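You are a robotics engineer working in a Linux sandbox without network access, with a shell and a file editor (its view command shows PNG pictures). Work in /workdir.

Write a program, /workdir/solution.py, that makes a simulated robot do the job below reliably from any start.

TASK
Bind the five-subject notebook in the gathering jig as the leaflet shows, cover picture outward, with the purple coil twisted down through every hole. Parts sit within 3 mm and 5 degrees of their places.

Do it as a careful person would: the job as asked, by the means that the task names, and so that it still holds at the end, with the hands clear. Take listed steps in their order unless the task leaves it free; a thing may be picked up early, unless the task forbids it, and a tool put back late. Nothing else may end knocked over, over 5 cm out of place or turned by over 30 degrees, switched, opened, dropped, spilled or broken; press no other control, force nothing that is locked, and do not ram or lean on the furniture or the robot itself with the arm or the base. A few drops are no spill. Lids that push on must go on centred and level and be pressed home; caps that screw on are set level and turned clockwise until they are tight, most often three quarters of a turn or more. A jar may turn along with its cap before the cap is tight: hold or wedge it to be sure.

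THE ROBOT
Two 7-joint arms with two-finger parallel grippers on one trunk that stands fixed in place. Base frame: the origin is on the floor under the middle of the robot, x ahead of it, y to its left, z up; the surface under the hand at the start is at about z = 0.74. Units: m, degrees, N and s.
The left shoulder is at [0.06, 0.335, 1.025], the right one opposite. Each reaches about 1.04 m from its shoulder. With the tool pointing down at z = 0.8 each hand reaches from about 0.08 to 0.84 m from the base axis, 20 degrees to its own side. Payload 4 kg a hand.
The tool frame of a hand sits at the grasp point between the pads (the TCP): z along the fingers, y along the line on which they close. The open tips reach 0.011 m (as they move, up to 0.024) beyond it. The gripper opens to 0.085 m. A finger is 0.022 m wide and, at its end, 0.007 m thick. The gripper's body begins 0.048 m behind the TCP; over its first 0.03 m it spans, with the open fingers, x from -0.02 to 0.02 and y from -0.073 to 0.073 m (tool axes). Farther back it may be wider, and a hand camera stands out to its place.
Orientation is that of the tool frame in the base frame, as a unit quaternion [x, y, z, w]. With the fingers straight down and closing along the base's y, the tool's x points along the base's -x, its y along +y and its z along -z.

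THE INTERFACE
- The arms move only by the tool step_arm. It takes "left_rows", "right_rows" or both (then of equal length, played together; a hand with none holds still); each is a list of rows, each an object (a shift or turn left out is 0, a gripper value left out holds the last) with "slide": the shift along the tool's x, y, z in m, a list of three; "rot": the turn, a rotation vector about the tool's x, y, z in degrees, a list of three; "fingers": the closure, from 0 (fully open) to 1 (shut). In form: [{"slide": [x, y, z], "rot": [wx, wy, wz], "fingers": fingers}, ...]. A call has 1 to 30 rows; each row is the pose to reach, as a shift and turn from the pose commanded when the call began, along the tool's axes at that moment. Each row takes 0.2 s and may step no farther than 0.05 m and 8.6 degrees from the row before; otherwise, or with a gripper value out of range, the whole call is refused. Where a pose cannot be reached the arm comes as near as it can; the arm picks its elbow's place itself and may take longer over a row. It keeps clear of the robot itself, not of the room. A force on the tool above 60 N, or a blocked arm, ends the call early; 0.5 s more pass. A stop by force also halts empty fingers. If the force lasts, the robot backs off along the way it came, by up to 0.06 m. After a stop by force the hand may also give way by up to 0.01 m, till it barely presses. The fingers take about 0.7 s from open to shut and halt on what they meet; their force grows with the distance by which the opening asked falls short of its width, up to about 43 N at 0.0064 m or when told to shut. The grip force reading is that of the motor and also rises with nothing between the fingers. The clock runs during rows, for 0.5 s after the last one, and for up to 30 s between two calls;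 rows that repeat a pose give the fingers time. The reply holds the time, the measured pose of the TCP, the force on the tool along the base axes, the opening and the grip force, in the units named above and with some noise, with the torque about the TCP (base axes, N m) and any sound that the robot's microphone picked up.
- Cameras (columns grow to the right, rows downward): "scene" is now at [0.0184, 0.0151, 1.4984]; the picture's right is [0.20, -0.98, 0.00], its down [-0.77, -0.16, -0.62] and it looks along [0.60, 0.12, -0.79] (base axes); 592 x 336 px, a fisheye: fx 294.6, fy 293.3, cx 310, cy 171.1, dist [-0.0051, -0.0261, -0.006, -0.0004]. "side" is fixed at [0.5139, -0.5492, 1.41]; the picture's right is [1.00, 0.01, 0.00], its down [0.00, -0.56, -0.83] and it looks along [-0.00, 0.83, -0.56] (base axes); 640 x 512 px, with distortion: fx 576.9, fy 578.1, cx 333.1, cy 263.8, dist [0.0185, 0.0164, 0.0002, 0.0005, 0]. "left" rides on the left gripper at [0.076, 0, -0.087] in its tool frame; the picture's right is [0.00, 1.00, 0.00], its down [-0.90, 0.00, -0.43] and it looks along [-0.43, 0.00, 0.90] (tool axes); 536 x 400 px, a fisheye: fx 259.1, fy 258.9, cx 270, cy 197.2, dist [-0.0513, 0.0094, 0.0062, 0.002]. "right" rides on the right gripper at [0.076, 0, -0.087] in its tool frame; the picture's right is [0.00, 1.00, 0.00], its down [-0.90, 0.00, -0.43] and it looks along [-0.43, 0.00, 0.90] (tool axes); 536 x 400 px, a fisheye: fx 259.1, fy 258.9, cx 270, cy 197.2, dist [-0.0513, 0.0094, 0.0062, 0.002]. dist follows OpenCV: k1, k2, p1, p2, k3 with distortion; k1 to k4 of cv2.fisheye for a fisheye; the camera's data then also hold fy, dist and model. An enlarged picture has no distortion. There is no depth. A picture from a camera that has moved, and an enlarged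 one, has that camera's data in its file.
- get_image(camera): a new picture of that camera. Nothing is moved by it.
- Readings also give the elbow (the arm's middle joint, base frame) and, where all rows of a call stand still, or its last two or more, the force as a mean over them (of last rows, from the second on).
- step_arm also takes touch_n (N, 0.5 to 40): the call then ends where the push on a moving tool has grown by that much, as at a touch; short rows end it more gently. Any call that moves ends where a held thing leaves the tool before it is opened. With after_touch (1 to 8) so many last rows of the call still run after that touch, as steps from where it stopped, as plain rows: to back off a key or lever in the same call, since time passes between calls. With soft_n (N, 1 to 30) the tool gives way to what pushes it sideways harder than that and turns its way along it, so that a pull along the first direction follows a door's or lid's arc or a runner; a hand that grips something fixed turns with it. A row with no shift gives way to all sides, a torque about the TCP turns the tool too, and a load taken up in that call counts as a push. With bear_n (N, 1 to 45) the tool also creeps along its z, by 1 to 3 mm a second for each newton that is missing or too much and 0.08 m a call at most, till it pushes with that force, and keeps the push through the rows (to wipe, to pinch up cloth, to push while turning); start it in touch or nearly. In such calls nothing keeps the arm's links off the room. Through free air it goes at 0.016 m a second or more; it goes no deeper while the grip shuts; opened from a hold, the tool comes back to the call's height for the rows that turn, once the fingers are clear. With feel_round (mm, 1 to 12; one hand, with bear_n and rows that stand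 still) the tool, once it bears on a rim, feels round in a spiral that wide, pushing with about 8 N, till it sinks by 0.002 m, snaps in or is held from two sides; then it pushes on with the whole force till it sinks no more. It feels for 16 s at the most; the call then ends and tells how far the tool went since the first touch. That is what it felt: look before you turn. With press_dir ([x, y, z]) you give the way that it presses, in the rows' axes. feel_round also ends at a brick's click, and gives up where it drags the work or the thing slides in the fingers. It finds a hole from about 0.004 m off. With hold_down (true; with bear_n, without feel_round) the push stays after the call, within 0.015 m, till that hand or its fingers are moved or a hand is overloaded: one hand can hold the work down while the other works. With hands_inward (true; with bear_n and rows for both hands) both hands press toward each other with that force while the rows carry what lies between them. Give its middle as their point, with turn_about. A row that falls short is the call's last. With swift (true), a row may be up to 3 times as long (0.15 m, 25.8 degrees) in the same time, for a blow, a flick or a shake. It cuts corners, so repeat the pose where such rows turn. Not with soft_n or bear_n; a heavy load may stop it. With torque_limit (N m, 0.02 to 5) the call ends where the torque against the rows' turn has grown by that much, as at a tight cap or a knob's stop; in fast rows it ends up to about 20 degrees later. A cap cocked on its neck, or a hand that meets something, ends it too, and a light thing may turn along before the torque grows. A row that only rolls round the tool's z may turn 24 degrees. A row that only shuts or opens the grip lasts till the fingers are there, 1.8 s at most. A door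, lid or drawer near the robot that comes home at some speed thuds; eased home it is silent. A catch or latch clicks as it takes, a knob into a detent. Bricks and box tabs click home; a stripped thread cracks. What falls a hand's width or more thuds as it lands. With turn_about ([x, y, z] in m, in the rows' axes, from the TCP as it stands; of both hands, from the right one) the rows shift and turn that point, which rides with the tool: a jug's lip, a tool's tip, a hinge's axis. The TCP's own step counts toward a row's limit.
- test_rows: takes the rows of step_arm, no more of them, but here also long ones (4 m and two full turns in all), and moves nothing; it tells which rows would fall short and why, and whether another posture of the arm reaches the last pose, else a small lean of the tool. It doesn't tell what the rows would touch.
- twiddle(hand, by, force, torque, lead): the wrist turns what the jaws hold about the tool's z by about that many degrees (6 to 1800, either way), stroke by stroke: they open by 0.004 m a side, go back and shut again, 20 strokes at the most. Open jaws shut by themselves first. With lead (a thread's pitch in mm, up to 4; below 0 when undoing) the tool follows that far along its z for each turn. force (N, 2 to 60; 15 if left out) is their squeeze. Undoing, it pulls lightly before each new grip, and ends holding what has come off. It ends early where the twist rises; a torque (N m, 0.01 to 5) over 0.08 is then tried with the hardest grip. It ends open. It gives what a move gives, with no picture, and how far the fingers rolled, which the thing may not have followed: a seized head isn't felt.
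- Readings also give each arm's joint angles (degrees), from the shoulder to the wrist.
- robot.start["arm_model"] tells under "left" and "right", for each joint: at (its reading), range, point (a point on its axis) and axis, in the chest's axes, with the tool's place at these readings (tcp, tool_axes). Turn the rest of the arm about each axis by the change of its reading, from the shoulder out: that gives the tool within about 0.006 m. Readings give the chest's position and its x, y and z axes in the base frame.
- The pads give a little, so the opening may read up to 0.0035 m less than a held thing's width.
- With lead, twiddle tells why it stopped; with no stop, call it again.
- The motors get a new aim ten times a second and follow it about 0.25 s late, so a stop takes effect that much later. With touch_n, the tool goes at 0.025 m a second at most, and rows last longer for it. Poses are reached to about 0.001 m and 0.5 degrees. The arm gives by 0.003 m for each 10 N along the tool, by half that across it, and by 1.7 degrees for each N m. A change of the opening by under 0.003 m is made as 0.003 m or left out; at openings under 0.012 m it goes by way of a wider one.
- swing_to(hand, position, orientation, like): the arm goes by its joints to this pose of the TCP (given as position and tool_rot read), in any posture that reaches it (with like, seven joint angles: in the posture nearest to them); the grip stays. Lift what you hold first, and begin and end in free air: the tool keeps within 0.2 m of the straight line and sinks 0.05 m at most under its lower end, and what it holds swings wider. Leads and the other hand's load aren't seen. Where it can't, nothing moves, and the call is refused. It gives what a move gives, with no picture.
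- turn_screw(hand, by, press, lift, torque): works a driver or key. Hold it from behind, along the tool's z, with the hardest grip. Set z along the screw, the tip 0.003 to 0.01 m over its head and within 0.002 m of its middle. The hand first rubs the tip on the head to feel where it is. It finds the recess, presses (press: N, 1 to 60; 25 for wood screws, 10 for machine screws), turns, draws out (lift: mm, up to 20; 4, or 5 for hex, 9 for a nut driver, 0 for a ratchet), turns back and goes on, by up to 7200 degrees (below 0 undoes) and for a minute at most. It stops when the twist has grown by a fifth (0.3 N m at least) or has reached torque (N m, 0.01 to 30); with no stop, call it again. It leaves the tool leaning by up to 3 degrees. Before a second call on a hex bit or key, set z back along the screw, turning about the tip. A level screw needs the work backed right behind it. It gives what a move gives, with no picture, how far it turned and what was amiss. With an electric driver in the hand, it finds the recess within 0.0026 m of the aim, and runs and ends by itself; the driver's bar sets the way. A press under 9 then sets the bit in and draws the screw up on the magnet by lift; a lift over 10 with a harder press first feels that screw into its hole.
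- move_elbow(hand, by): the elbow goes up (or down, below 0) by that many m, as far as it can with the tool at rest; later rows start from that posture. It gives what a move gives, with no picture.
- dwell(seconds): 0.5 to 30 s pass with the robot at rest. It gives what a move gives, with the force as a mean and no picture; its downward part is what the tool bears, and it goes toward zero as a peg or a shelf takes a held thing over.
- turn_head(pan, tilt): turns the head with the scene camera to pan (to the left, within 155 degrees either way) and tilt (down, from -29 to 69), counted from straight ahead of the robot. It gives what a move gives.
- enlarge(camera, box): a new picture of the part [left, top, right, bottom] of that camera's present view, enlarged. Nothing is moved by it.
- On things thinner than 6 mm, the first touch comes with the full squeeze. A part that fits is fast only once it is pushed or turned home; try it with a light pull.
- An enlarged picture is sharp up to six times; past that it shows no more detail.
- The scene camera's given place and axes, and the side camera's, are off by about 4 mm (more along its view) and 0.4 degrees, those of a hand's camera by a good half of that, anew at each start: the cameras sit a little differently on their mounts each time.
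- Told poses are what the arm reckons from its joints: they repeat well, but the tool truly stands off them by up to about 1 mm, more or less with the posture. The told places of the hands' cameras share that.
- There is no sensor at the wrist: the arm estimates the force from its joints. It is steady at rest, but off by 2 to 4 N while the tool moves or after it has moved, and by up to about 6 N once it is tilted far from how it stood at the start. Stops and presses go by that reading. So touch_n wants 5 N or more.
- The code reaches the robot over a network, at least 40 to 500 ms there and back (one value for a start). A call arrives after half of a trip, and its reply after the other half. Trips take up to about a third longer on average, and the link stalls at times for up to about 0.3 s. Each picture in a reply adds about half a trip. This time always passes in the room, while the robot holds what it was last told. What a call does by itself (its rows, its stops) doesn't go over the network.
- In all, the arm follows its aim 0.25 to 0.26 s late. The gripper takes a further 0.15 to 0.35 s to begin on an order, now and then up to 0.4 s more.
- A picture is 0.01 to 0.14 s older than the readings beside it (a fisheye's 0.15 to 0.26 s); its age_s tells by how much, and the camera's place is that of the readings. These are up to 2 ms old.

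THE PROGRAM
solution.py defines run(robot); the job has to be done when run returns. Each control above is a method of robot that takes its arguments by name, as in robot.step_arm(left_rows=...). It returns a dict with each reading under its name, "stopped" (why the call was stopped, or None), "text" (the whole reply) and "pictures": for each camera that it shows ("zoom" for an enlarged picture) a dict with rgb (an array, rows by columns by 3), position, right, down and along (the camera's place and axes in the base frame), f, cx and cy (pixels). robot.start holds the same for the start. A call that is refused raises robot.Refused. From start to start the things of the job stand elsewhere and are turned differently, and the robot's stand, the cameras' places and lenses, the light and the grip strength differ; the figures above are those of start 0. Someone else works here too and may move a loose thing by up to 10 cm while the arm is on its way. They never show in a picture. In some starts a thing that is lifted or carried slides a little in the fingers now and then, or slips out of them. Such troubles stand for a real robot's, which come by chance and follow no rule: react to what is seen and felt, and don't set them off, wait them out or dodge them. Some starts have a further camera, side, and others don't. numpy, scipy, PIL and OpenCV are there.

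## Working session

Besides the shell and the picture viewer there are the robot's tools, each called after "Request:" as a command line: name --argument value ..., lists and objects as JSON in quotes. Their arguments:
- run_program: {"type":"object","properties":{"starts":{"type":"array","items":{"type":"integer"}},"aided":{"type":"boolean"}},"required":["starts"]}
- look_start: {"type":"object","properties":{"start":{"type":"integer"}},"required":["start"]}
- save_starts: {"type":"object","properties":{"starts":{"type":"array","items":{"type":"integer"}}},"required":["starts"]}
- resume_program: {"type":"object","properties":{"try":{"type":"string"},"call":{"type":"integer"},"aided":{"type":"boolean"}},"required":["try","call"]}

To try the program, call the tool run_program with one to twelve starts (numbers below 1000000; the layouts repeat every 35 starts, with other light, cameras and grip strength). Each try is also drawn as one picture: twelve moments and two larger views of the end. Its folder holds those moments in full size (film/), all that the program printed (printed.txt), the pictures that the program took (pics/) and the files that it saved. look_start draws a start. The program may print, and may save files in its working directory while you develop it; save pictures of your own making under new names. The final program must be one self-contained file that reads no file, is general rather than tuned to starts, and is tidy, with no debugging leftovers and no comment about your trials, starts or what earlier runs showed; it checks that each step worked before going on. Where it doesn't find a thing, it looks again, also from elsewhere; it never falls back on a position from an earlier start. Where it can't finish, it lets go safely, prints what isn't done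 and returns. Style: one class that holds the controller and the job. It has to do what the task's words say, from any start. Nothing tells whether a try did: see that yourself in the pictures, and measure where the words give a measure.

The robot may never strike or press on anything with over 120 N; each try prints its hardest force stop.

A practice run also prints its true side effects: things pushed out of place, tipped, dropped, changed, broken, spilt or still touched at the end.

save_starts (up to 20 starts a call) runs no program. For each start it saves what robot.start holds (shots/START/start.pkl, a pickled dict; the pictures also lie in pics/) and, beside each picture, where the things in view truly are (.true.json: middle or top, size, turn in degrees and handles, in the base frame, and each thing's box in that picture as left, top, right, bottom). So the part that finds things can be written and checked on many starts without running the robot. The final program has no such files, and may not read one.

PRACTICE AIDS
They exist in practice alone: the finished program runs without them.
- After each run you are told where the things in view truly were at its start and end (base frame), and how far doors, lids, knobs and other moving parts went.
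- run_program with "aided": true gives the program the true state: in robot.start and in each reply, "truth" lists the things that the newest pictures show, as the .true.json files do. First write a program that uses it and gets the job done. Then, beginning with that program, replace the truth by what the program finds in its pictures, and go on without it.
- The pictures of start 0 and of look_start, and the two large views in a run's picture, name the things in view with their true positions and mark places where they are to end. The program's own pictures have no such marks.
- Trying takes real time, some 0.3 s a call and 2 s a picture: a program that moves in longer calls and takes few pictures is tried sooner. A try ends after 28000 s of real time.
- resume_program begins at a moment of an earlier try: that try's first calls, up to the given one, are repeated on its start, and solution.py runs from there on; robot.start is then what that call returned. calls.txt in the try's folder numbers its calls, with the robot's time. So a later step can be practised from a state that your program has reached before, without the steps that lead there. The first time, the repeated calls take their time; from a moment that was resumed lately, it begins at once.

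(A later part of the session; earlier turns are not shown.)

View /workdir/v/a.png

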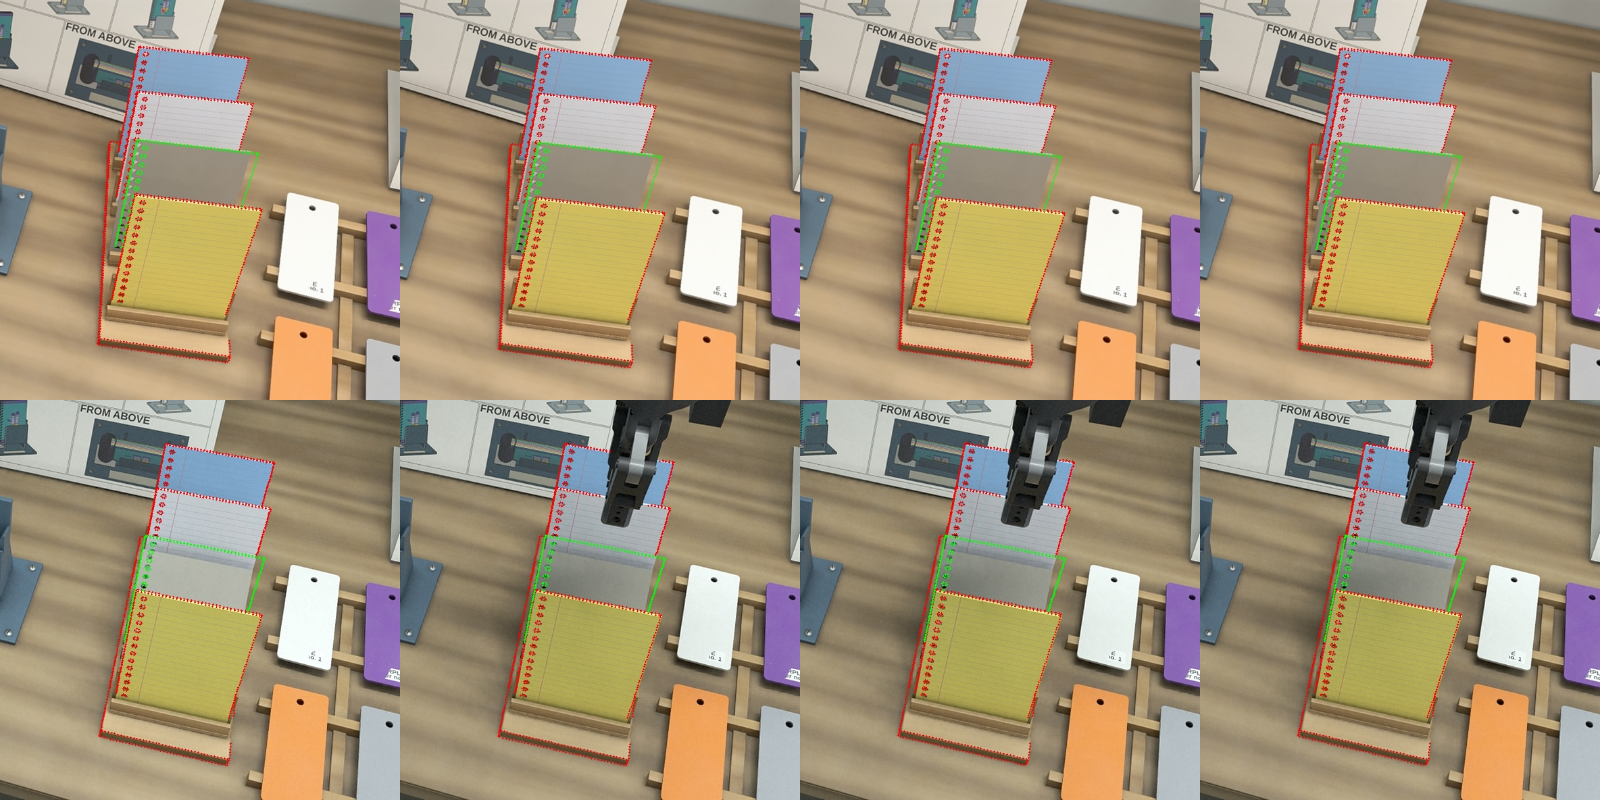

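```bash
cd /workdir; wc -l src/*.py; cat mk.sh; cat src/10_head.py
```

```text
   253 src/10_head.py
   296 src/20_vision.py
   350 src/30_robot.py
   164 src/40_survey.py
   263 src/50_gather.py
   159 src/52_recover.py
   125 src/55_coil.py
   214 src/60_thread.py
    34 src/70_run.py
    74 src/dev.py
    18 src/x1.py
    18 src/x10.py
    38 src/x11.py
    13 src/x12.py
    26 src/x2.py
    28 src/x3.py
    12 src/x4.py
    26 src/x5.py
    10 src/x6.py
    24 src/x7.py
    12 src/x8.py
    22 src/x9.py
     9 src/y1.py
    15 src/y2.py
    10 src/y3.py
    23 src/y4.py
    23 src/y5.py
     6 src/z1.py
    14 src/z2.py
    36 src/z3.py
    21 src/z4.py
    31 src/z5.py
  2367 total
#!/bin/bash
cd /workdir/src; cat [0-9]*.py dev.py "$@" > ../solution.py; python3 -c "import ast;ast.parse(open('../solution.py').read())"; date
"""Gathers the five-subject notebook in its jig and twists the coil down through the holes.

Poses are 4 x 4 matrices in the base frame; lengths are in metres, angles in degrees. The frames
of the jig, the racks and the sheets have x toward their back, y to their left and z up.
"""
import itertools

import cv2
import numpy as np
from scipy.optimize import linear_sum_assignment
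from scipy.spatial import ConvexHull
from scipy.spatial.distance import cdist
from scipy.spatial.transform import Rotation

HANDS = ("left", "right")
inv = np.linalg.inv


# ---------------------------------------------------------------- geometry

def shift(x=0.0, y=0.0, z=0.0):
    matrix = np.eye(4)
    matrix[:3, 3] = x, y, z
    return matrix


def twist(vector):
    """The pose given by a shift and a rotation vector (radians)."""
    matrix = shift(*vector[:3])
    matrix[:3, :3] = cv2.Rodrigues(np.array(vector[3:], float))[0]
    return matrix


def untwist(matrix):
    return np.r_[matrix[:3, 3], Rotation.from_matrix(matrix[:3, :3]).as_rotvec()]


def turn(x=0.0, y=0.0, z=0.0):
    return twist(np.radians([0, 0, 0, x, y, z]))


def frame(origin, x_axis, z_axis):
    """The pose at origin with that z axis and its x axis as near as may be to x_axis."""
    z = np.array(z_axis, float) / np.linalg.norm(z_axis)
    y = np.cross(z, x_axis)
    y /= np.linalg.norm(y)
    matrix = shift(*origin)
    matrix[:3, :3] = np.stack([np.cross(y, z), y, z], 1)
    return matrix


def moved(matrix, points):
    return np.asarray(points) @ matrix[:3, :3].T + matrix[:3, 3]


def apart(a, b):
    """The distance and the angle between two poses."""
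    gap = untwist(inv(a) @ b)
    return np.linalg.norm(gap[:3]), np.degrees(np.linalg.norm(gap[3:]))


def between(start, goals, step, angle):
    """Poses from start through all goals, at most that step and that angle apart."""
    poses = []
    for goal in goals:
        distance, turned = apart(start, goal)
        count = int(max(distance / step, turned / angle)) + 1
        gap = untwist(inv(start) @ goal)
        poses += [start @ twist(gap * (i + 1) / count) for i in range(count)]
        start = goal
    return poses


def prism(profile, y0, y1, place=np.eye(4)):
    """The corners of a convex (x, z) profile drawn out along y."""
    return moved(place, [(x, y, z) for y in (y0, y1) for x, z in profile])


def box(x0, x1, y0, y1, z0, z1, place=np.eye(4)):
    return prism([(x0, z0), (x1, z0), (x1, z1), (x0, z1)], y0, y1, place)


def planes_of(corners):
    return np.unique(np.round(ConvexHull(corners).equations, 7), axis=0)


def circle(radius, count, place):
    angles = np.linspace(0, 2 * np.pi, count + 1)
    return moved(place, np.stack([np.cos(angles), np.sin(angles), 0 * angles], 1) * radius)


def shape(prisms, markings=(), spacing=0.003):
    """Points along the edges of some prisms and along marked lines, with their tangents, the
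    normals of the two faces that meet at each, and the prisms as solids."""
    points, tangents, faces, solids = [], [], [], []

    def sample(a, b, normals):
        length = np.linalg.norm(b - a)
        count = max(1, int(length / spacing))
        points.extend(a + (b - a) * (i + 0.5) / count for i in range(count))
        tangents.extend([(b - a) / length] * count)
        faces.extend([normals] * count)

    for corners in prisms:
        planes = planes_of(corners)
        solids.append(planes)
        n = len(corners) // 2
        for i in range(n):
            j = (i + 1) % n
            for a, b in corners[[(i, j), (n + i, n + j), (i, n + i)], :]:
                nearest = np.argsort(np.abs(planes @ np.r_[(a + b) / 2, 1]))
                sample(a, b, planes[nearest[:2], :3])
    for line in markings:
        for a, b in zip(line, line[1:]):
            sample(a, b, np.zeros((2, 3)))
    return {"points": np.array(points), "tangents": np.array(tangents), "faces": np.array(faces),
            "solids": solids, "wire": False}


def joined(*parts):
    """One shape made of several, each given with its pose."""
    return {"points": np.concatenate([moved(pose, part["points"]) for part, pose in parts]),
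            "tangents": np.concatenate([part["tangents"] @ pose[:3, :3].T for part, pose in parts]),
            "faces": np.concatenate([part["faces"] @ pose[:3, :3].T for part, pose in parts]),
            "solids": [planes @ inv(pose) for part, pose in parts for planes in part["solids"]],
            "wire": False}


def blocked(points, eye, solids):
    """Which points have one of the solids between them and the eye."""
    hidden = np.zeros(len(points), bool)
    for planes in solids:
        depth = points @ planes[:, :3].T + planes[:, 3] + 0.0003
        slope = (eye - points) @ planes[:, :3].T
        reach = -depth / np.where(slope == 0, 1e-12, slope)
        enters = np.where(slope < 0, reach, 0).max(1).clip(0)
        leaves = np.where(slope >= 0, reach, 1).min(1).clip(None, 1)
        hidden |= enters < leaves
    return hidden


# ---------------------------------------------------------------- the things of the job

TABLE = 0.74
LEAN = 10.0                        # the pocket of the jig and the slots of the racks lean back
WIDTH, HEIGHT = 0.105, 0.148       # of every sheet
HOLE_Y, TOP_HOLE, HOLES = 0.0447, 0.1410, 15
PITCH, COIL_RADIUS, TURNS = 0.00967, 0.01395, 17.5
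COIL_LENGTH = PITCH * TURNS
THICKNESS = {"back board": 0.0018, "green": 0.0024, "blue": 0.0024, "pink": 0.0024,
             "yellow": 0.0024, "white": 0.0024, "cover": 0.0018}
ORDER = tuple(THICKNESS)           # as the leaflet shows them, from the back to the front
STACK = sum(THICKNESS.values())
COLOURS = {"back board": (-0.12, 0.12, 0.13), "green": (-0.17, 0.01, -0.51),     # as tones, less
           "blue": (0.16, -0.5, 0.14), "pink": (0.02, 0.2, 0.65),                # their mean
           "yellow": (0.06, 0.77, -0.45), "white": (0.36, -0.05, 0.2),
           "cover": (-0.32, -0.55, -0.16), "wood": (-0.2, 0.37, 0.1)}

TILTED = turn(y=LEAN)
POCKET = TILTED @ shift(-0.005, -0.0031, 0.030)      # middle of the back wall's foot, for a sheet
POCKET_DEPTH, FRONT_WALL, PAD = 0.0173, 0.0593, -0.013
SPINE = shift(-STACK / 2, HOLE_Y + 0.0126, 0)        # the axis of the bound coil, in the pocket
COVER_PLACE = inv(SPINE) @ shift(THICKNESS["cover"] - STACK)         # as seen from that axis
FINISH = -16 * 360                 # the phase of the coil's tip once it is through every hole
COIL_GRIP = 0.027                  # the opening asked of fingers that hold the coil
LIFTS = ((-0.01, 0.05, 0.025), (0, 0, 0.012))        # the way of the coil to the top of the spine
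TIP = 0.024                        # how far the shut fingers reach beyond the TCP
PINCH = 0.02                       # their opening on the way to a fallen sheet
BITE = 0.018                       # how far the fingers reach over the top edge of a sheet
SLOTS = {"left": (-0.021, 0.041, 0.103), "right": (-0.083, -0.021, 0.041, 0.103)}
PEG = shift(-0.097, 0, 0.0128)                       # the coil's foot, in the left rack


def slot_place(slot):
    """Where a sheet stands in a rack."""
    return shift(slot, 0, 0.089) @ TILTED @ shift(0.001, 0, -HEIGHT / 2)


def edge_grasp(name, lean, camera_side, edge=0, along=0.0, pitch=0):
    """The tool pose, in a sheet's axes, that grips its top edge or the one that many degrees round,
    that far along it. The hand leans in the sheet's plane and is pitched out of it."""
    half = (WIDTH if edge % 180 else HEIGHT) / 2
    return (shift(-THICKNESS[name] / 2, 0, HEIGHT / 2) @ turn(x=edge) @ shift(0, along, half - BITE)
            @ turn(x=-lean) @ turn(y=pitch) @ frame((0, 0, TIP), (0, camera_side, 0), (0, 0, -1)))


def jig_shape():
    fence = [(-0.06, 0.03), (-0.0556, 0.03), (-0.0556, 0.0995), (-0.0584, 0.1044), (-0.06, 0.1044)]
    front = [(-0.0284, 0.03), (-0.0223, 0.03), (-0.0223, 0.0809), (-0.0263, 0.0893),
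             (-0.0284, 0.0893)]
    prisms = [box(-0.0547, 0.0547, -0.087, 0.087, 0, 0.006),
              box(-0.005, 0.0007, -0.06, 0.0277, 0.03, 0.1339, TILTED),
              prism(front, -0.06, 0.0277, TILTED),
              box(-0.0284, 0.0007, -0.06, 0.0338, 0.0242, 0.03, TILTED),
              prism(fence, 0.005, 0.0224, TILTED @ turn(z=90)),
              box(-0.0317, 0.0057, 0.0342, 0.0738, 0.014, 0.017, TILTED)]
    label = np.array([(-0.0508, -0.0473), (-0.0347, -0.0473), (-0.0347, 0.0426),
                      (-0.0508, 0.0426), (-0.0508, -0.0473)])
    screws = [circle(0.0046, 8, shift(x, y, 0.0065))
              for x in (-0.045, 0.045) for y in (-0.0777, 0.0777)]
    return shape(prisms, [np.c_[label, [0.0063] * 5]] + screws)


def sheet_shape(thickness):
    """A sheet, or a stack of them, whose origin is the middle of its lower back edge."""
    holes = [circle(0.0025, 6, shift(-thickness, HOLE_Y, TOP_HOLE - i * PITCH) @ turn(y=90))
             for i in range(HOLES)]
    return shape([box(-thickness, 0, -WIDTH / 2, WIDTH / 2, 0, HEIGHT)], holes)


def lip(slot):
    """The solid that hides the foot of a sheet in a rack."""
    return planes_of(box(-0.012, 0.004, -0.06, 0.06, -0.004, 0.014, slot_place(slot)))


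def walls(side):
    """The place and the bounds of each wall and lip of a rack."""
    return [(slot_place(slot), (x, 0.006, -0.056, 0.056, -0.004, z))
            for slot in SLOTS[side] for x, z in ((0, 0.044), (-0.012, 0.014))]


def rack_shape(slots):
    """A rack with sheets in these slots."""
    rack = joined((shape([box(-0.125, 0.125, -0.06, 0.06, 0, 0.012)]), np.eye(4)),
                  *[(sheet_shape(0.002), slot_place(slot)) for slot in slots])
    rack["solids"] += [lip(slot) for slot in slots]
    return rack


def helix(turns):
    """Points and tangents of the coil's wire; its lower tip lies on the x axis."""
    angle = 2 * np.pi * np.asarray(turns, float)
    cos, sin = COIL_RADIUS * np.cos(angle), COIL_RADIUS * np.sin(angle)
    tangents = np.stack([-sin, cos, 0 * angle + PITCH / (2 * np.pi)], 1)
    return (np.stack([cos, sin, PITCH * angle / (2 * np.pi)], 1),
            tangents / np.linalg.norm(tangents, axis=1, keepdims=True))


def coil_shape():
    points, tangents = helix(np.arange(0.05, TURNS, 0.05))
    return {"points": points, "tangents": tangents, "solids": [], "wire": True}


def track(phase):
    """The coil's pose on the spine once its tip has gone round to that angle; clockwise is down,
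    and at -90 the tip is in the middle of the top hole."""
    return shift(z=TOP_HOLE + (phase + 90) / 360 * PITCH) @ turn(z=phase)


JIG, COIL = jig_shape(), coil_shape()
SHEETS = {name: sheet_shape(thickness) for name, thickness in THICKNESS.items()}
BOOK = joined((JIG, inv(POCKET @ SPINE)), (sheet_shape(STACK - 0.0025), inv(SPINE)),
              (SHEETS["cover"], COVER_PLACE))        # the filled jig, as seen from the coil's axis
```

```bash
cd /workdir; cat src/40_survey.py
```

```text
    # ------------------------------------------------------------ finding things

    def survey(self):
        """Finds the jig, the racks and the sheets, and tunes the cameras on the jig."""
        for hand in HANDS:
            upright = (self.joints(hand) + PARKED) / 2
            upright[1] = np.radians(-5)                  # keeps the elbow in, off the wall
            if not (self.swing(hand, upright) and self.swing(hand, PARKED)):
                raise Setback("the %s arm was stopped on its way" % hand)
        for pan, tilt in ((17, 50), (5, 45), (30, 55)):
            self.reading = self.robot.turn_head(pan=pan, tilt=tilt)
            self.look("scene")
            shot = self.zoom("scene", box(0.4, 0.8, -0.15, 0.52, TABLE, 0.9))
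            score, pose = search(shot, JIG, (0.6, 0.19), 0.18, (-4, 0, 4))
            if score > 0.45:
                break
        else:
            raise Setback("the jig was not found")
        jig = body(JIG, pose, (6, 6, 0, 0, 0, 2))
        fit([shot], [jig], (5, 3, 2, 1.2))
        self.jig = jig["pose"]
        for side, y in zip(HANDS, (0.2, -0.21)):
            self.search_rack(side, SLOTS[side], moved(self.jig, (0, y, 0)))
        self.name_sheets()
        for hand in HANDS:
            self.tune(hand)
        self.jig = self.jigs["left"]
        shot = dict(self.zoom("scene", moved(self.jig, JIG["points"])), give=SHOT_GIVE / 10)
        rough = body(JIG, jig["pose"], (4, 4, 0, 0, 0, 1))
        fit([shot], [rough], (3, 2, 1.2))
        told = shot["eye"]
        shot.update(eye=shift(*(self.jig - rough["pose"])[:3, 3]) @ told, give=np.full(6, 0.004))
        fit([shot], [body(JIG, self.jig)], (2, 1.2, 0.8, 0.6))
        self.mount["scene"] = inv(told) @ shot["eye"]
        print('scene',mm(self.mount['scene'])) #dev

    def look_round(self, hand, middle, points):
        """Pictures of these points from four sides round their middle, by a hand's camera."""
        views = [self.viewpoint(middle, 0.33, heading, 30, roll)
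                 for heading in (0, 45, -45, 90, -90) for roll in (0, 60, -60, 120, -120, 180)]
        used, shots = [], []
        for _ in range(4):
            views.sort(key=lambda view: sum(1 / (1 + apart(view, old)[1])
                                            + 1 / (1 + 400 * apart(view, old)[0]) for old in used))
            number = self.look_from(hand, views, 0.035)
            used.append(views[number])
            del views[:number + 1]
            shots.append(self.zoom(hand, points))
        self.park(hand)
        return shots

    def tune(self, hand):
        """Learns from all sides where the jig is for a hand and how its camera sits."""
        shots = self.look_round(hand, moved(self.jig, (0, 0, 0.06)), moved(self.jig, JIG["points"]))
        jig, mount = self.fit_mount(hand, shots)
        print('tune',hand,len(shots),mm(jig['pose']),mm(mount),round(jig['support'],2)); self.log.append(dict(tune=shots,jig=jig['pose'])) #dev
        if jig["support"] < 0.35:
            raise Setback("the %s camera did not see the jig well" % hand)
        self.mount[hand], self.jigs[hand] = mount, jig["pose"]

    def fit_mount(self, hand, shots):
        """The jig and the camera's error that suit these pictures best. The fit starts from where
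        each of them shows the jig, and from the mean of those places."""
        offsets, found = lattice(0.001, 0.03, 0.03, 0), []
        screens = [self.rack_body(side) for side in HANDS]
        starts = [offsets[agreement(shot, body(JIG, self.jig), offsets).argmax()] for shot in shots]
        for start in starts + [np.mean(starts, 0)]:
            jig = body(JIG, shift(*start) @ self.jig, (4, 4, 1, 0.1, 0.1, 1))
            mounts = fit([dict(shot) for shot in shots], [jig], (6, 4, 3, 2, 2, 1.2, 1.2, 0.8, 0.6),
                         screens, {hand: MOUNT_GIVE})
            found.append((jig, mounts[hand]))
        self.sup=[round(j['support'],2) for j,_ in found] #dev
        return max(found, key=lambda pair: pair[0]["support"])

    def rack_body(self, side, give=(0, 0, 0, 0, 0, 0), without=None):
        slots = [slot for name, (rack, slot) in self.waiting.items()
                 if rack == side and name != without]
        return body(rack_shape(slots), self.racks[side], give)

    def place_rack(self, side, pose):
        """Notes where a rack stands; the coil goes with the left one."""
        if side == "left" and self.coil is not None:
            self.coil = pose @ inv(self.racks[side]) @ self.coil
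        self.racks[side] = pose

    def search_rack(self, side, slots, middle):
        """Looks for a rack with sheets in these slots all round a place."""
        form = rack_shape(slots)
        for span in (0.13, 0.2):
            shot = self.zoom("scene", middle + box(-0.25, 0.25, -0.25, 0.25, 0, 0.1))
            score, pose = search(shot, form, middle, span, range(-54, 55, 3), self.jig[:3, 3])
            print('search',side,round(score,2),mm(pose)) #dev
            if score > 0.45:
                rack = body(form, pose, (6, 6, 0, 0, 0, 3))
                fit([shot], [rack], (5, 3, 2, 1.2), [body(JIG, self.jig)])
                return self.place_rack(side, rack["pose"])
            for hand in HANDS:
                self.park(hand)
        raise Setback("the %s rack was not found" % side)

    def name_sheets(self):
        """Tells the sheets apart by their colours."""
        shot = self.zoom("scene", np.concatenate([moved(rack, box(-0.1, 0.1, -0.05, 0.05, 0, 0.17))
                                                  for rack in self.racks.values()]))
        places = [(side, slot) for side in HANDS for slot in SLOTS[side]]
        colours = [colour_of(shot, self.racks[side] @ slot_place(slot)) for side, slot in places]
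        if any(colour is None for colour in colours):
            raise Setback("an arm hides a sheet")
        gaps = np.array([COLOURS[name] for name in ORDER])[:, None] - (colours - np.mean(colours, 0))
        for row, column in zip(*linear_sum_assignment(np.linalg.norm(gaps, axis=2))):
            if np.linalg.norm(gaps[row, column]) > 0.35:
                raise Setback("the %s sheet was not found" % ORDER[row])
            self.waiting[ORDER[row]], self.colours[ORDER[row]] = places[column], colours[column]
        self.coil = self.racks["left"] @ PEG

    def looks_like(self, name, shot, pose, rivals):
        """Whether the scene camera sees that sheet's colour there rather than a rival's, as far
        as it can tell."""
        colour = colour_of(shot, pose)
        if colour is None:
            return True
        gaps = {other: np.linalg.norm((colour - self.colours[other]) * (0.3, 1, 1)) for other in rivals}
        return gaps[name] < min(0.7, min(gaps.values()) + 0.1)

    def views(self, points, hand):
        """The scene camera's view of some points and, if a hand is named, that of its camera,
        which then has the say on where things are."""
        shot = self.zoom("scene", points)
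        if hand is None:
            return [shot]
        return [dict(shot, give=SHOT_GIVE * (10, 10, 10, 2, 2, 2)), self.look(hand)]

    def see_sheet(self, name, hand=None):
        """The pose of a sheet in its slot, from the scene camera and that of a hand near it, or
        None where it is not seen there."""
        side, slot = self.waiting[name]
        shots = self.views(moved(self.racks[side], box(-0.13, 0.13, -0.07, 0.07, 0, 0.17)), hand)
        known = self.rack_body(side, (6, 6, 0, 0, 0, 3))
        guesses = [dict(known, pose=known["pose"] @ shift(x / 1000, y / 1000))
                   for x, y in ((0, 0), (6, 0), (-6, 0), (0, 6), (0, -6))]
        rack = best_fit(shots, guesses, [body(JIG, self.jig)])[0]
        fit(shots, [rack], (4, 3, 2, 1.2), [body(JIG, self.jig)])
        sheet = body(SHEETS[name], rack["pose"] @ slot_place(slot), (0.5, 3, 0.3, 0.2, 1, 1))
        rest = dict(self.rack_body(side, without=name), pose=rack["pose"])
        rest["solids"].append(lip(slot))
        fit(shots, [sheet], (3, 2, 1.2, 0.8), [rest, body(JIG, self.jig)])
        print(' find',name,hand,'rack',mm(inv(self.racks[side])@rack['pose'])[[0,1,5]],'%.2f'%rack['support'],'sheet',mm(inv(rack["pose"] @ slot_place(slot))@sheet['pose']),'%.2f'%sheet['support'],self.looks_like(name, shots[0], sheet["pose"], self.waiting)); self.note(shots,[rest,sheet]) #dev
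        if (sheet["support"] < max(0.35, 0.8 - rack["support"])
                or not self.looks_like(name, shots[0], sheet["pose"], self.waiting)):
            return None
        self.place_rack(side, rack["pose"])
        return sheet["pose"]

    def find_sheet(self, name, hand=None):
        """The same, but the rack is searched for where it has been moved."""
        side = self.waiting[name][0]
        for _ in range(3):
            place = self.see_sheet(name, hand)
            if place is not None:
                return place
            slots = [slot for rack, slot in self.waiting.values() if rack == side]
            self.search_rack(side, slots, self.racks[side][:3, 3])
        raise Setback("the %s sheet is not in its rack" % name)
```

```bash
cd /workdir; cat src/50_gather.py
```

```text
    # ------------------------------------------------------------ gathering the sheets

    @staticmethod
    def way_out(place, tilt):
        """The poses that a sheet would have in the hand: twice above the rack, then where it is
        gripped, and on its way up. Tilting it forward spares the arm some reach."""
        gripped = place @ turn(y=-min(tilt / 5, 6))
        above = [gripped @ shift(x, 0, HEIGHT + z) @ turn(y=-tilt * share) @ shift(z=-HEIGHT)
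                 for x, z, share in ((-0.02, 0.09, 0.5), (0, 0.03, 0.25))]
        return above + [gripped, gripped @ shift(z=0.018) @ turn(y=-tilt / 8),
                        gripped @ shift(0.001, 0, 0.06) @ turn(y=-tilt / 4),
                        place @ shift(-0.02, 0, 0.185) @ turn(y=-tilt)]

    def way_in(self, name, hand, tilt, lean):
        """The poses of a sheet from high above the pocket down the face of the stack, then those of
        the hand's retreat. While the pocket has play, it is set down with its top held forward,
        which leaves room for the rear finger; the last ones are let go with it above the stack."""
        face = -sum(THICKNESS[other] for other in self.gathered) - 0.0007
        play = POCKET_DEPTH + face - THICKNESS[name]
        most = max((tilt - 10) / 4, 6.5 * (play > 0.007))
        low = BITE + (-0.0105 if play > 0.007 else 0.003 + 0.011 * abs(np.sin(np.radians(lean))))

        def tilt_at(z):
            return min(most, 0.75 * np.degrees(np.arctan2(play, FRONT_WALL - 0.008 - z)))

        last = min(6.5, tilt_at(low))
        return [self.jigs[hand] @ POCKET @ shift(x, 0.002, z) @ turn(y=-angle) for x, z, angle in (
            (-0.04, 0.175, tilt), (face - 0.003, 0.085, most + 3), (face, 0.066, most),
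            (face, 0.04, tilt_at(0.04)), (face, low, last),
            (face - 0.025 * np.radians(last), low + 0.025, last), (-0.01, 0.13, tilt))]

    def plan_sheet(self, name, place):
        """Chooses the hand, its posture, its grasp and the tilt with which a sheet is carried, and
        the lean of that grasp in the sheet's plane; None where it is out of reach."""
        leans = (0, 5, 10, 15, 22, 30, 45, 60, -15, -30, -45, -60)
        options = sorted(itertools.product(HANDS, leans, (1, -1), (15, 30, 45)),
                         key=lambda option: abs(option[1]) + option[3])
        limits = ((0.012, 0.715), (0.005, 0.729))
        for limit, (hand, lean, camera_side, tilt) in itertools.product(limits, options):
            grasp = edge_grasp(name, lean, camera_side)
            if lean * camera_side < 20:
                poses = self.way_out(place, tilt) + self.way_in(name, hand, tilt, lean)
                joints = self.plan(hand, [pose @ grasp for pose in poses], 0.042, (name, "stack"),
                                   *limit)
                if joints is not None:
                    print('plan',name,hand,lean,camera_side,tilt,np.degrees(joints).round()) #dev
                    return hand, joints, grasp, tilt, lean
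        return None

    def holds_sheet(self, hand):
        return 0.001 < self.opening(hand) < 0.004

    def grip_sheet(self, name, place, hand, joints, grasp, tilt):
        """Grips a sheet by its top edge, looking at it twice on the way down. Returns where it
        stood, or None where it has to be tried anew."""
        self.park(HANDS[hand == "left"])
        self.travel(hand, joints)
        self.grip(hand, 0.042)
        above = self.aim[hand]
        for step, options in ((1, {}), (2, {"step": 0.005, "touch_n": 8})):
            earlier, place = place, self.find_sheet(name, hand)
            distance, angle = apart(earlier, place)
            if distance > 0.008 or angle > 5 or not self.move(
                    hand, self.way_out(place, tilt)[step] @ grasp, **options):
                break
        else:
            self.grip(hand, 0)
            show(self,hand,'shut') #dev
            if self.holds_sheet(hand):
                return place
            self.grip(hand, 0.042)
        print("MISSED",name); show(self,hand,"missed") #dev
        self.move(hand, above)
        return None

    def draw_rack(self, side):
        """Draws a rack a little nearer by the foremost of its sheets."""
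        name = min((name for name in self.waiting if self.waiting[name][0] == side),
                   key=self.waiting.get)
        place = self.find_sheet(name)
        plan = self.plan_sheet(name, place)
        length = min(0.025, 0.047 - self.drawn[side])
        if plan is None or length < 0.012:
            raise Setback("the %s rack is out of reach" % side)
        hand, joints, grasp, tilt, _ = plan
        place = self.grip_sheet(name, place, hand, joints, grasp, tilt)
        if place is not None:
            earlier = self.racks[side]
            pull = shift(*(-length * earlier[:3, 0]))
            tipped = place @ turn(y=-6) @ grasp
            self.move(hand, tipped, pull @ tipped, step=0.003, touch_n=12)
            show(self,hand,'pulled') #dev
            pull = shift(*(self.aim[hand] - tipped)[:3, 3] + 0.006 * earlier[:3, 0])
            self.place_rack(side, pull @ earlier)
            self.move(hand, pull @ place @ turn(y=-3) @ grasp, step=0.005)
            self.grip(hand, 0.042)
            self.move(hand, *[pull @ pose @ grasp for pose in self.way_out(place, tilt)[1::-1]])
            self.park(hand)
            self.find_sheet(name)
            self.drawn[side] += apart(earlier, self.racks[side])[0]
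            print('DRAWN',round(self.drawn[side],4)) #dev

    def take_sheet(self, name):
        """Lifts a sheet out of its rack and carries it over the jig. Returns the hand, the grasp,
        the tilt and the lean, or None where it has to be tried anew."""
        place = self.find_sheet(name)
        plan = self.plan_sheet(name, place)
        if plan is None:
            return self.draw_rack(self.waiting[name][0])
        hand, joints, grasp, tilt, lean = plan
        place = self.grip_sheet(name, place, hand, joints, grasp, tilt)
        if place is None:
            return None
        poses = [pose @ grasp for pose in
                 self.way_out(place, tilt)[2:] + self.way_in(name, hand, tilt, lean)[:2]]
        rows = (between(poses[0], poses[1:2], 0.006, 7) + between(poses[1], poses[2:3], 0.015, 7)
                + between(poses[2], poses[3:], 0.03, 7) + poses[-1:])
        if self.follow(hand, rows) and self.holds_sheet(hand):
            return hand, grasp, tilt, lean
        print("LOST",name); show(self,hand,"lost"); print(self.reading['text'][:300]); self.truth(); self.note([self.zoom('scene',box(.4,.8,-.15,.52,.74,.9)),self.look(hand)],[]) #dev
        self.note_loss(hand)
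        if self.see_sheet(name) is None:
            del self.waiting[name]
        return None

    def note_loss(self, hand):
        """Notes where a hand has lost its sheet, and takes it out of the way."""
        self.lost = hand, self.tool(hand)[:3, 3]
        self.grip(hand, 0.042)
        self.move(hand, shift(z=max(0, 1.0 - self.aim[hand][2, 3])) @ self.aim[hand])
        self.park(hand)

    def see_held(self, name, hand, grasp):
        """Measures how a sheet hangs in the fingers, and gives the tool's pose in its axes."""
        form = joined((SHEETS[name], inv(grasp)))
        shot = self.zoom("scene", moved(self.tool(hand), form["points"]))
        offsets, guesses = lattice(0.001, 0.015, 0, 0.018) @ self.tool(hand)[:3, :3].T, []
        for swung in (0, -3, 3, -6, 6, -10, 10):
            pose = self.tool(hand) @ turn(y=swung)
            best = offsets[agreement(shot, body(form, pose), offsets).argmax()]
            guesses += [body(form, start, (3, 0.3, 3, 1, 4, 1)) for start in (pose, shift(*best) @ pose)]
        sheet = best_fit([shot], guesses, [body(JIG, self.jig)], (8, 5, 3, 2, 1.2, 0.8))[0]
        print(' held',mm(inv(self.tool(hand))@sheet['pose']),'%.2f'%sheet['support']); self.note([shot],[sheet]) #dev
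        if sheet["support"] < 0.35:
            return grasp
        return grasp @ inv(sheet["pose"]) @ self.tool(hand)

    def put_sheet(self, name, hand, grasp, tilt, lean):
        """Lets a sheet down into the pocket, in front of the others."""
        above, over, mouth, inside, down, off, away = self.way_in(name, hand, tilt, lean)
        for again in range(3):
            if again:
                self.move(hand, self.aim[hand] @ inv(grasp) @ shift(z=0.02) @ grasp, over @ grasp,
                          step=0.01)
            grasp = self.see_held(name, hand, grasp)
            self.move(hand, over @ grasp, step=0.01)
            self.move(hand, mouth @ grasp, inside @ grasp, down @ grasp, step=0.005, touch_n=8)
            show(self,hand,'in %.1f'%(1000*apart(self.aim[hand], down @ grasp)[0])) #dev
            if apart(self.aim[hand], down @ grasp)[0] < 0.004:
                break
        self.grip(hand, 0.013)
        self.move(hand, self.aim[hand] @ inv(down @ grasp) @ off @ grasp, step=0.01)
        self.move(hand, away @ grasp)
        self.waiting.pop(name, None)
        self.gathered.append(name)
        for _ in range(3):
            if self.see_stack()[4] > -np.radians(5):
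                return
            before, near = [shift(x) @ down @ shift(z=-0.012) @ grasp for x in (-0.055, -0.002)]
            self.move(hand, shift(z=0.07) @ before, before, opening=0)
            self.move(hand, near, step=0.005, touch_n=8)
            self.move(hand, before, shift(z=0.07) @ before, away @ grasp)
        raise Setback("the %s sheet does not lie against the others" % name)

    def see_stack(self):
        """How far the front sheet is off its place in the pocket, as the scene camera sees it."""
        name = self.gathered[-1]
        place = self.jig @ POCKET @ shift(-sum(THICKNESS[other] for other in self.gathered[:-1]))
        for hand in HANDS + (None,):
            shot = self.zoom("scene", moved(place, box(-0.04, 0, -0.06, 0.08, 0, 0.17)))
            guesses = [body(SHEETS[name], place @ shift(y=y) @ turn(y=-tilt), (1, 5, 1, 1, 3, 1))
                       for y in (0.002, 0.008, 0.014, 0.02) for tilt in (-3, 2, 8, 14)]
            sheet = next((sheet for sheet in best_fit([shot], guesses, [body(JIG, self.jig)])
                          if self.looks_like(name, shot, sheet["pose"], self.gathered)), None)
            if sheet: print(' stack',mm(inv(place)@sheet['pose']),'%.2f'%sheet['support'],(colour_of(shot,sheet['pose'])-self.colours[name]).round(2)) #dev
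            self.note([shot],[sheet] if sheet else []); self.truth() #dev
            if sheet and sheet["support"] > 0.5:
                return untwist(inv(place) @ sheet["pose"])
            if hand:
                self.park(hand)
        raise Setback("the %s sheet is not seen in the pocket" % name)

    def gather(self):
        for name in ORDER:
            for _ in range(8):
                plan = self.take_sheet(name) if name in self.waiting else self.pick_up(name)
                if plan:
                    break
            else:
                raise Setback("the %s sheet could not be taken" % name)
            self.put_sheet(name, *plan)

    def plan_tamp(self):
        """A posture above the stack's left edge, and the tool's pose with the shut fingertips on
        that edge, in the axes of the pocket."""
        for lean, camera_side in itertools.product((25, 35, 18), (1, -1)):
            tool = (shift(-STACK / 2, WIDTH / 2, 0.05) @ turn(x=-lean)
                    @ frame((0, 0.011, TIP), (0, camera_side, 0), (0, 0, -1)))
            poses = [self.jig @ POCKET @ shift(*offset) @ tool for offset in (
                (0, 0.04, 0.11), (0, 0.028, 0), (0.005, 0, 0), (-0.005, 0, 0))]
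            joints = self.plan("left", poses, 0, ("stack", "jig"), 0.002)
            if joints is not None:
                print('tamp',lean,camera_side) #dev
                return joints, tool
        raise Setback("there is no room to square the stack")

    def square_stack(self):
        """Pushes the sheets over to the fence with the fingertips, which lines up the holes. The
        first push feels for the fence; the others stop just short, as squeezed sheets spring out."""
        self.park("right")
        joints, tool = self.plan_tamp()
        pocket = self.jig @ POCKET
        for _ in range(5):
            self.travel("left", joints)
            self.grip("left", 0)
            above, home = self.aim["left"], None
            for x in (0, 0.005, -0.005):
                beside = pocket @ shift(x, 0.028) @ tool
                self.move("left", beside, step=0.02, touch_n=8)
                self.move("left", pocket @ shift(x, 0.003) @ tool, step=0.004, touch_n=8)
                if home is None:
                    self.move("left", pocket @ shift(x, -0.002) @ tool, step=0.0005, touch_n=5)
                    home = (inv(pocket) @ self.tool("left") - tool)[1, 3] + 0.0007
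                    self.move("left", pocket @ shift(x, 0.003) @ tool, step=0.0005)
                else:
                    self.move("left", pocket @ shift(x, home) @ tool, step=0.0005, touch_n=5)
                    print('tamp at',round(1000*home,2),round(1000*(inv(pocket) @ self.tool("left") - tool)[1, 3],2)) #dev
                self.move("left", beside, step=0.01)
                self.truth() #dev
            self.move("left", above, step=0.02)
            if self.see_edge() < 0.0013:
                return
            print('AGAIN tamp') #dev
        raise Setback("the stack could not be squared")

    def see_edge(self):
        """How far the sheet that is most out of line stands off the fence."""
        edge = self.jig @ POCKET @ shift(-STACK / 2, WIDTH / 2)
        self.look_from("left", [self.viewpoint(moved(edge, (0, 0, 0.1)), 0.25, 0, dip, roll)
                                for dip in (30, 40) for roll in (0, 60, -60, 180)])
        shot = self.zoom("left", moved(edge, box(0, 0, -0.11, 0.04, -0.03, HEIGHT)))
        jig = body(JIG, self.jig, (2, 2, 2, 0.3, 0.3, 0.3))
        fit([shot], [jig], (4, 3, 2, 1.2, 0.8, 0.6), [body(sheet_shape(STACK), self.jig @ POCKET)])
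        edge = jig["pose"] @ inv(self.jig) @ edge
        print('edgejig',mm(inv(self.jig)@jig['pose']),round(jig['support'],2)) #dev
        offsets = np.arange(-0.003, 0.027, 0.0002)
        grid = np.array([[(0, y, z) for y in offsets] for z in np.linspace(0.065, 0.135, 30)])
        tone = sampled(shot["tones"], pixels(shot, moved(inv(shot["eye"]) @ edge, grid)))
        change = np.median(np.linalg.norm(tone[:, 2:] - tone[:, :-2], axis=2), axis=0)
        peaks = (change[1:-1] > 0.07) & (change[1:-1] >= np.maximum(change[:-2], change[2:]))
        print('edge',(1000*offsets[2:-2][peaks]).round(1),change[1:-1][peaks].round(2),round(np.median(change),3)); self.note([shot],[jig]) #dev
        return offsets[2:-2][peaks].max() if peaks.any() else np.inf
```

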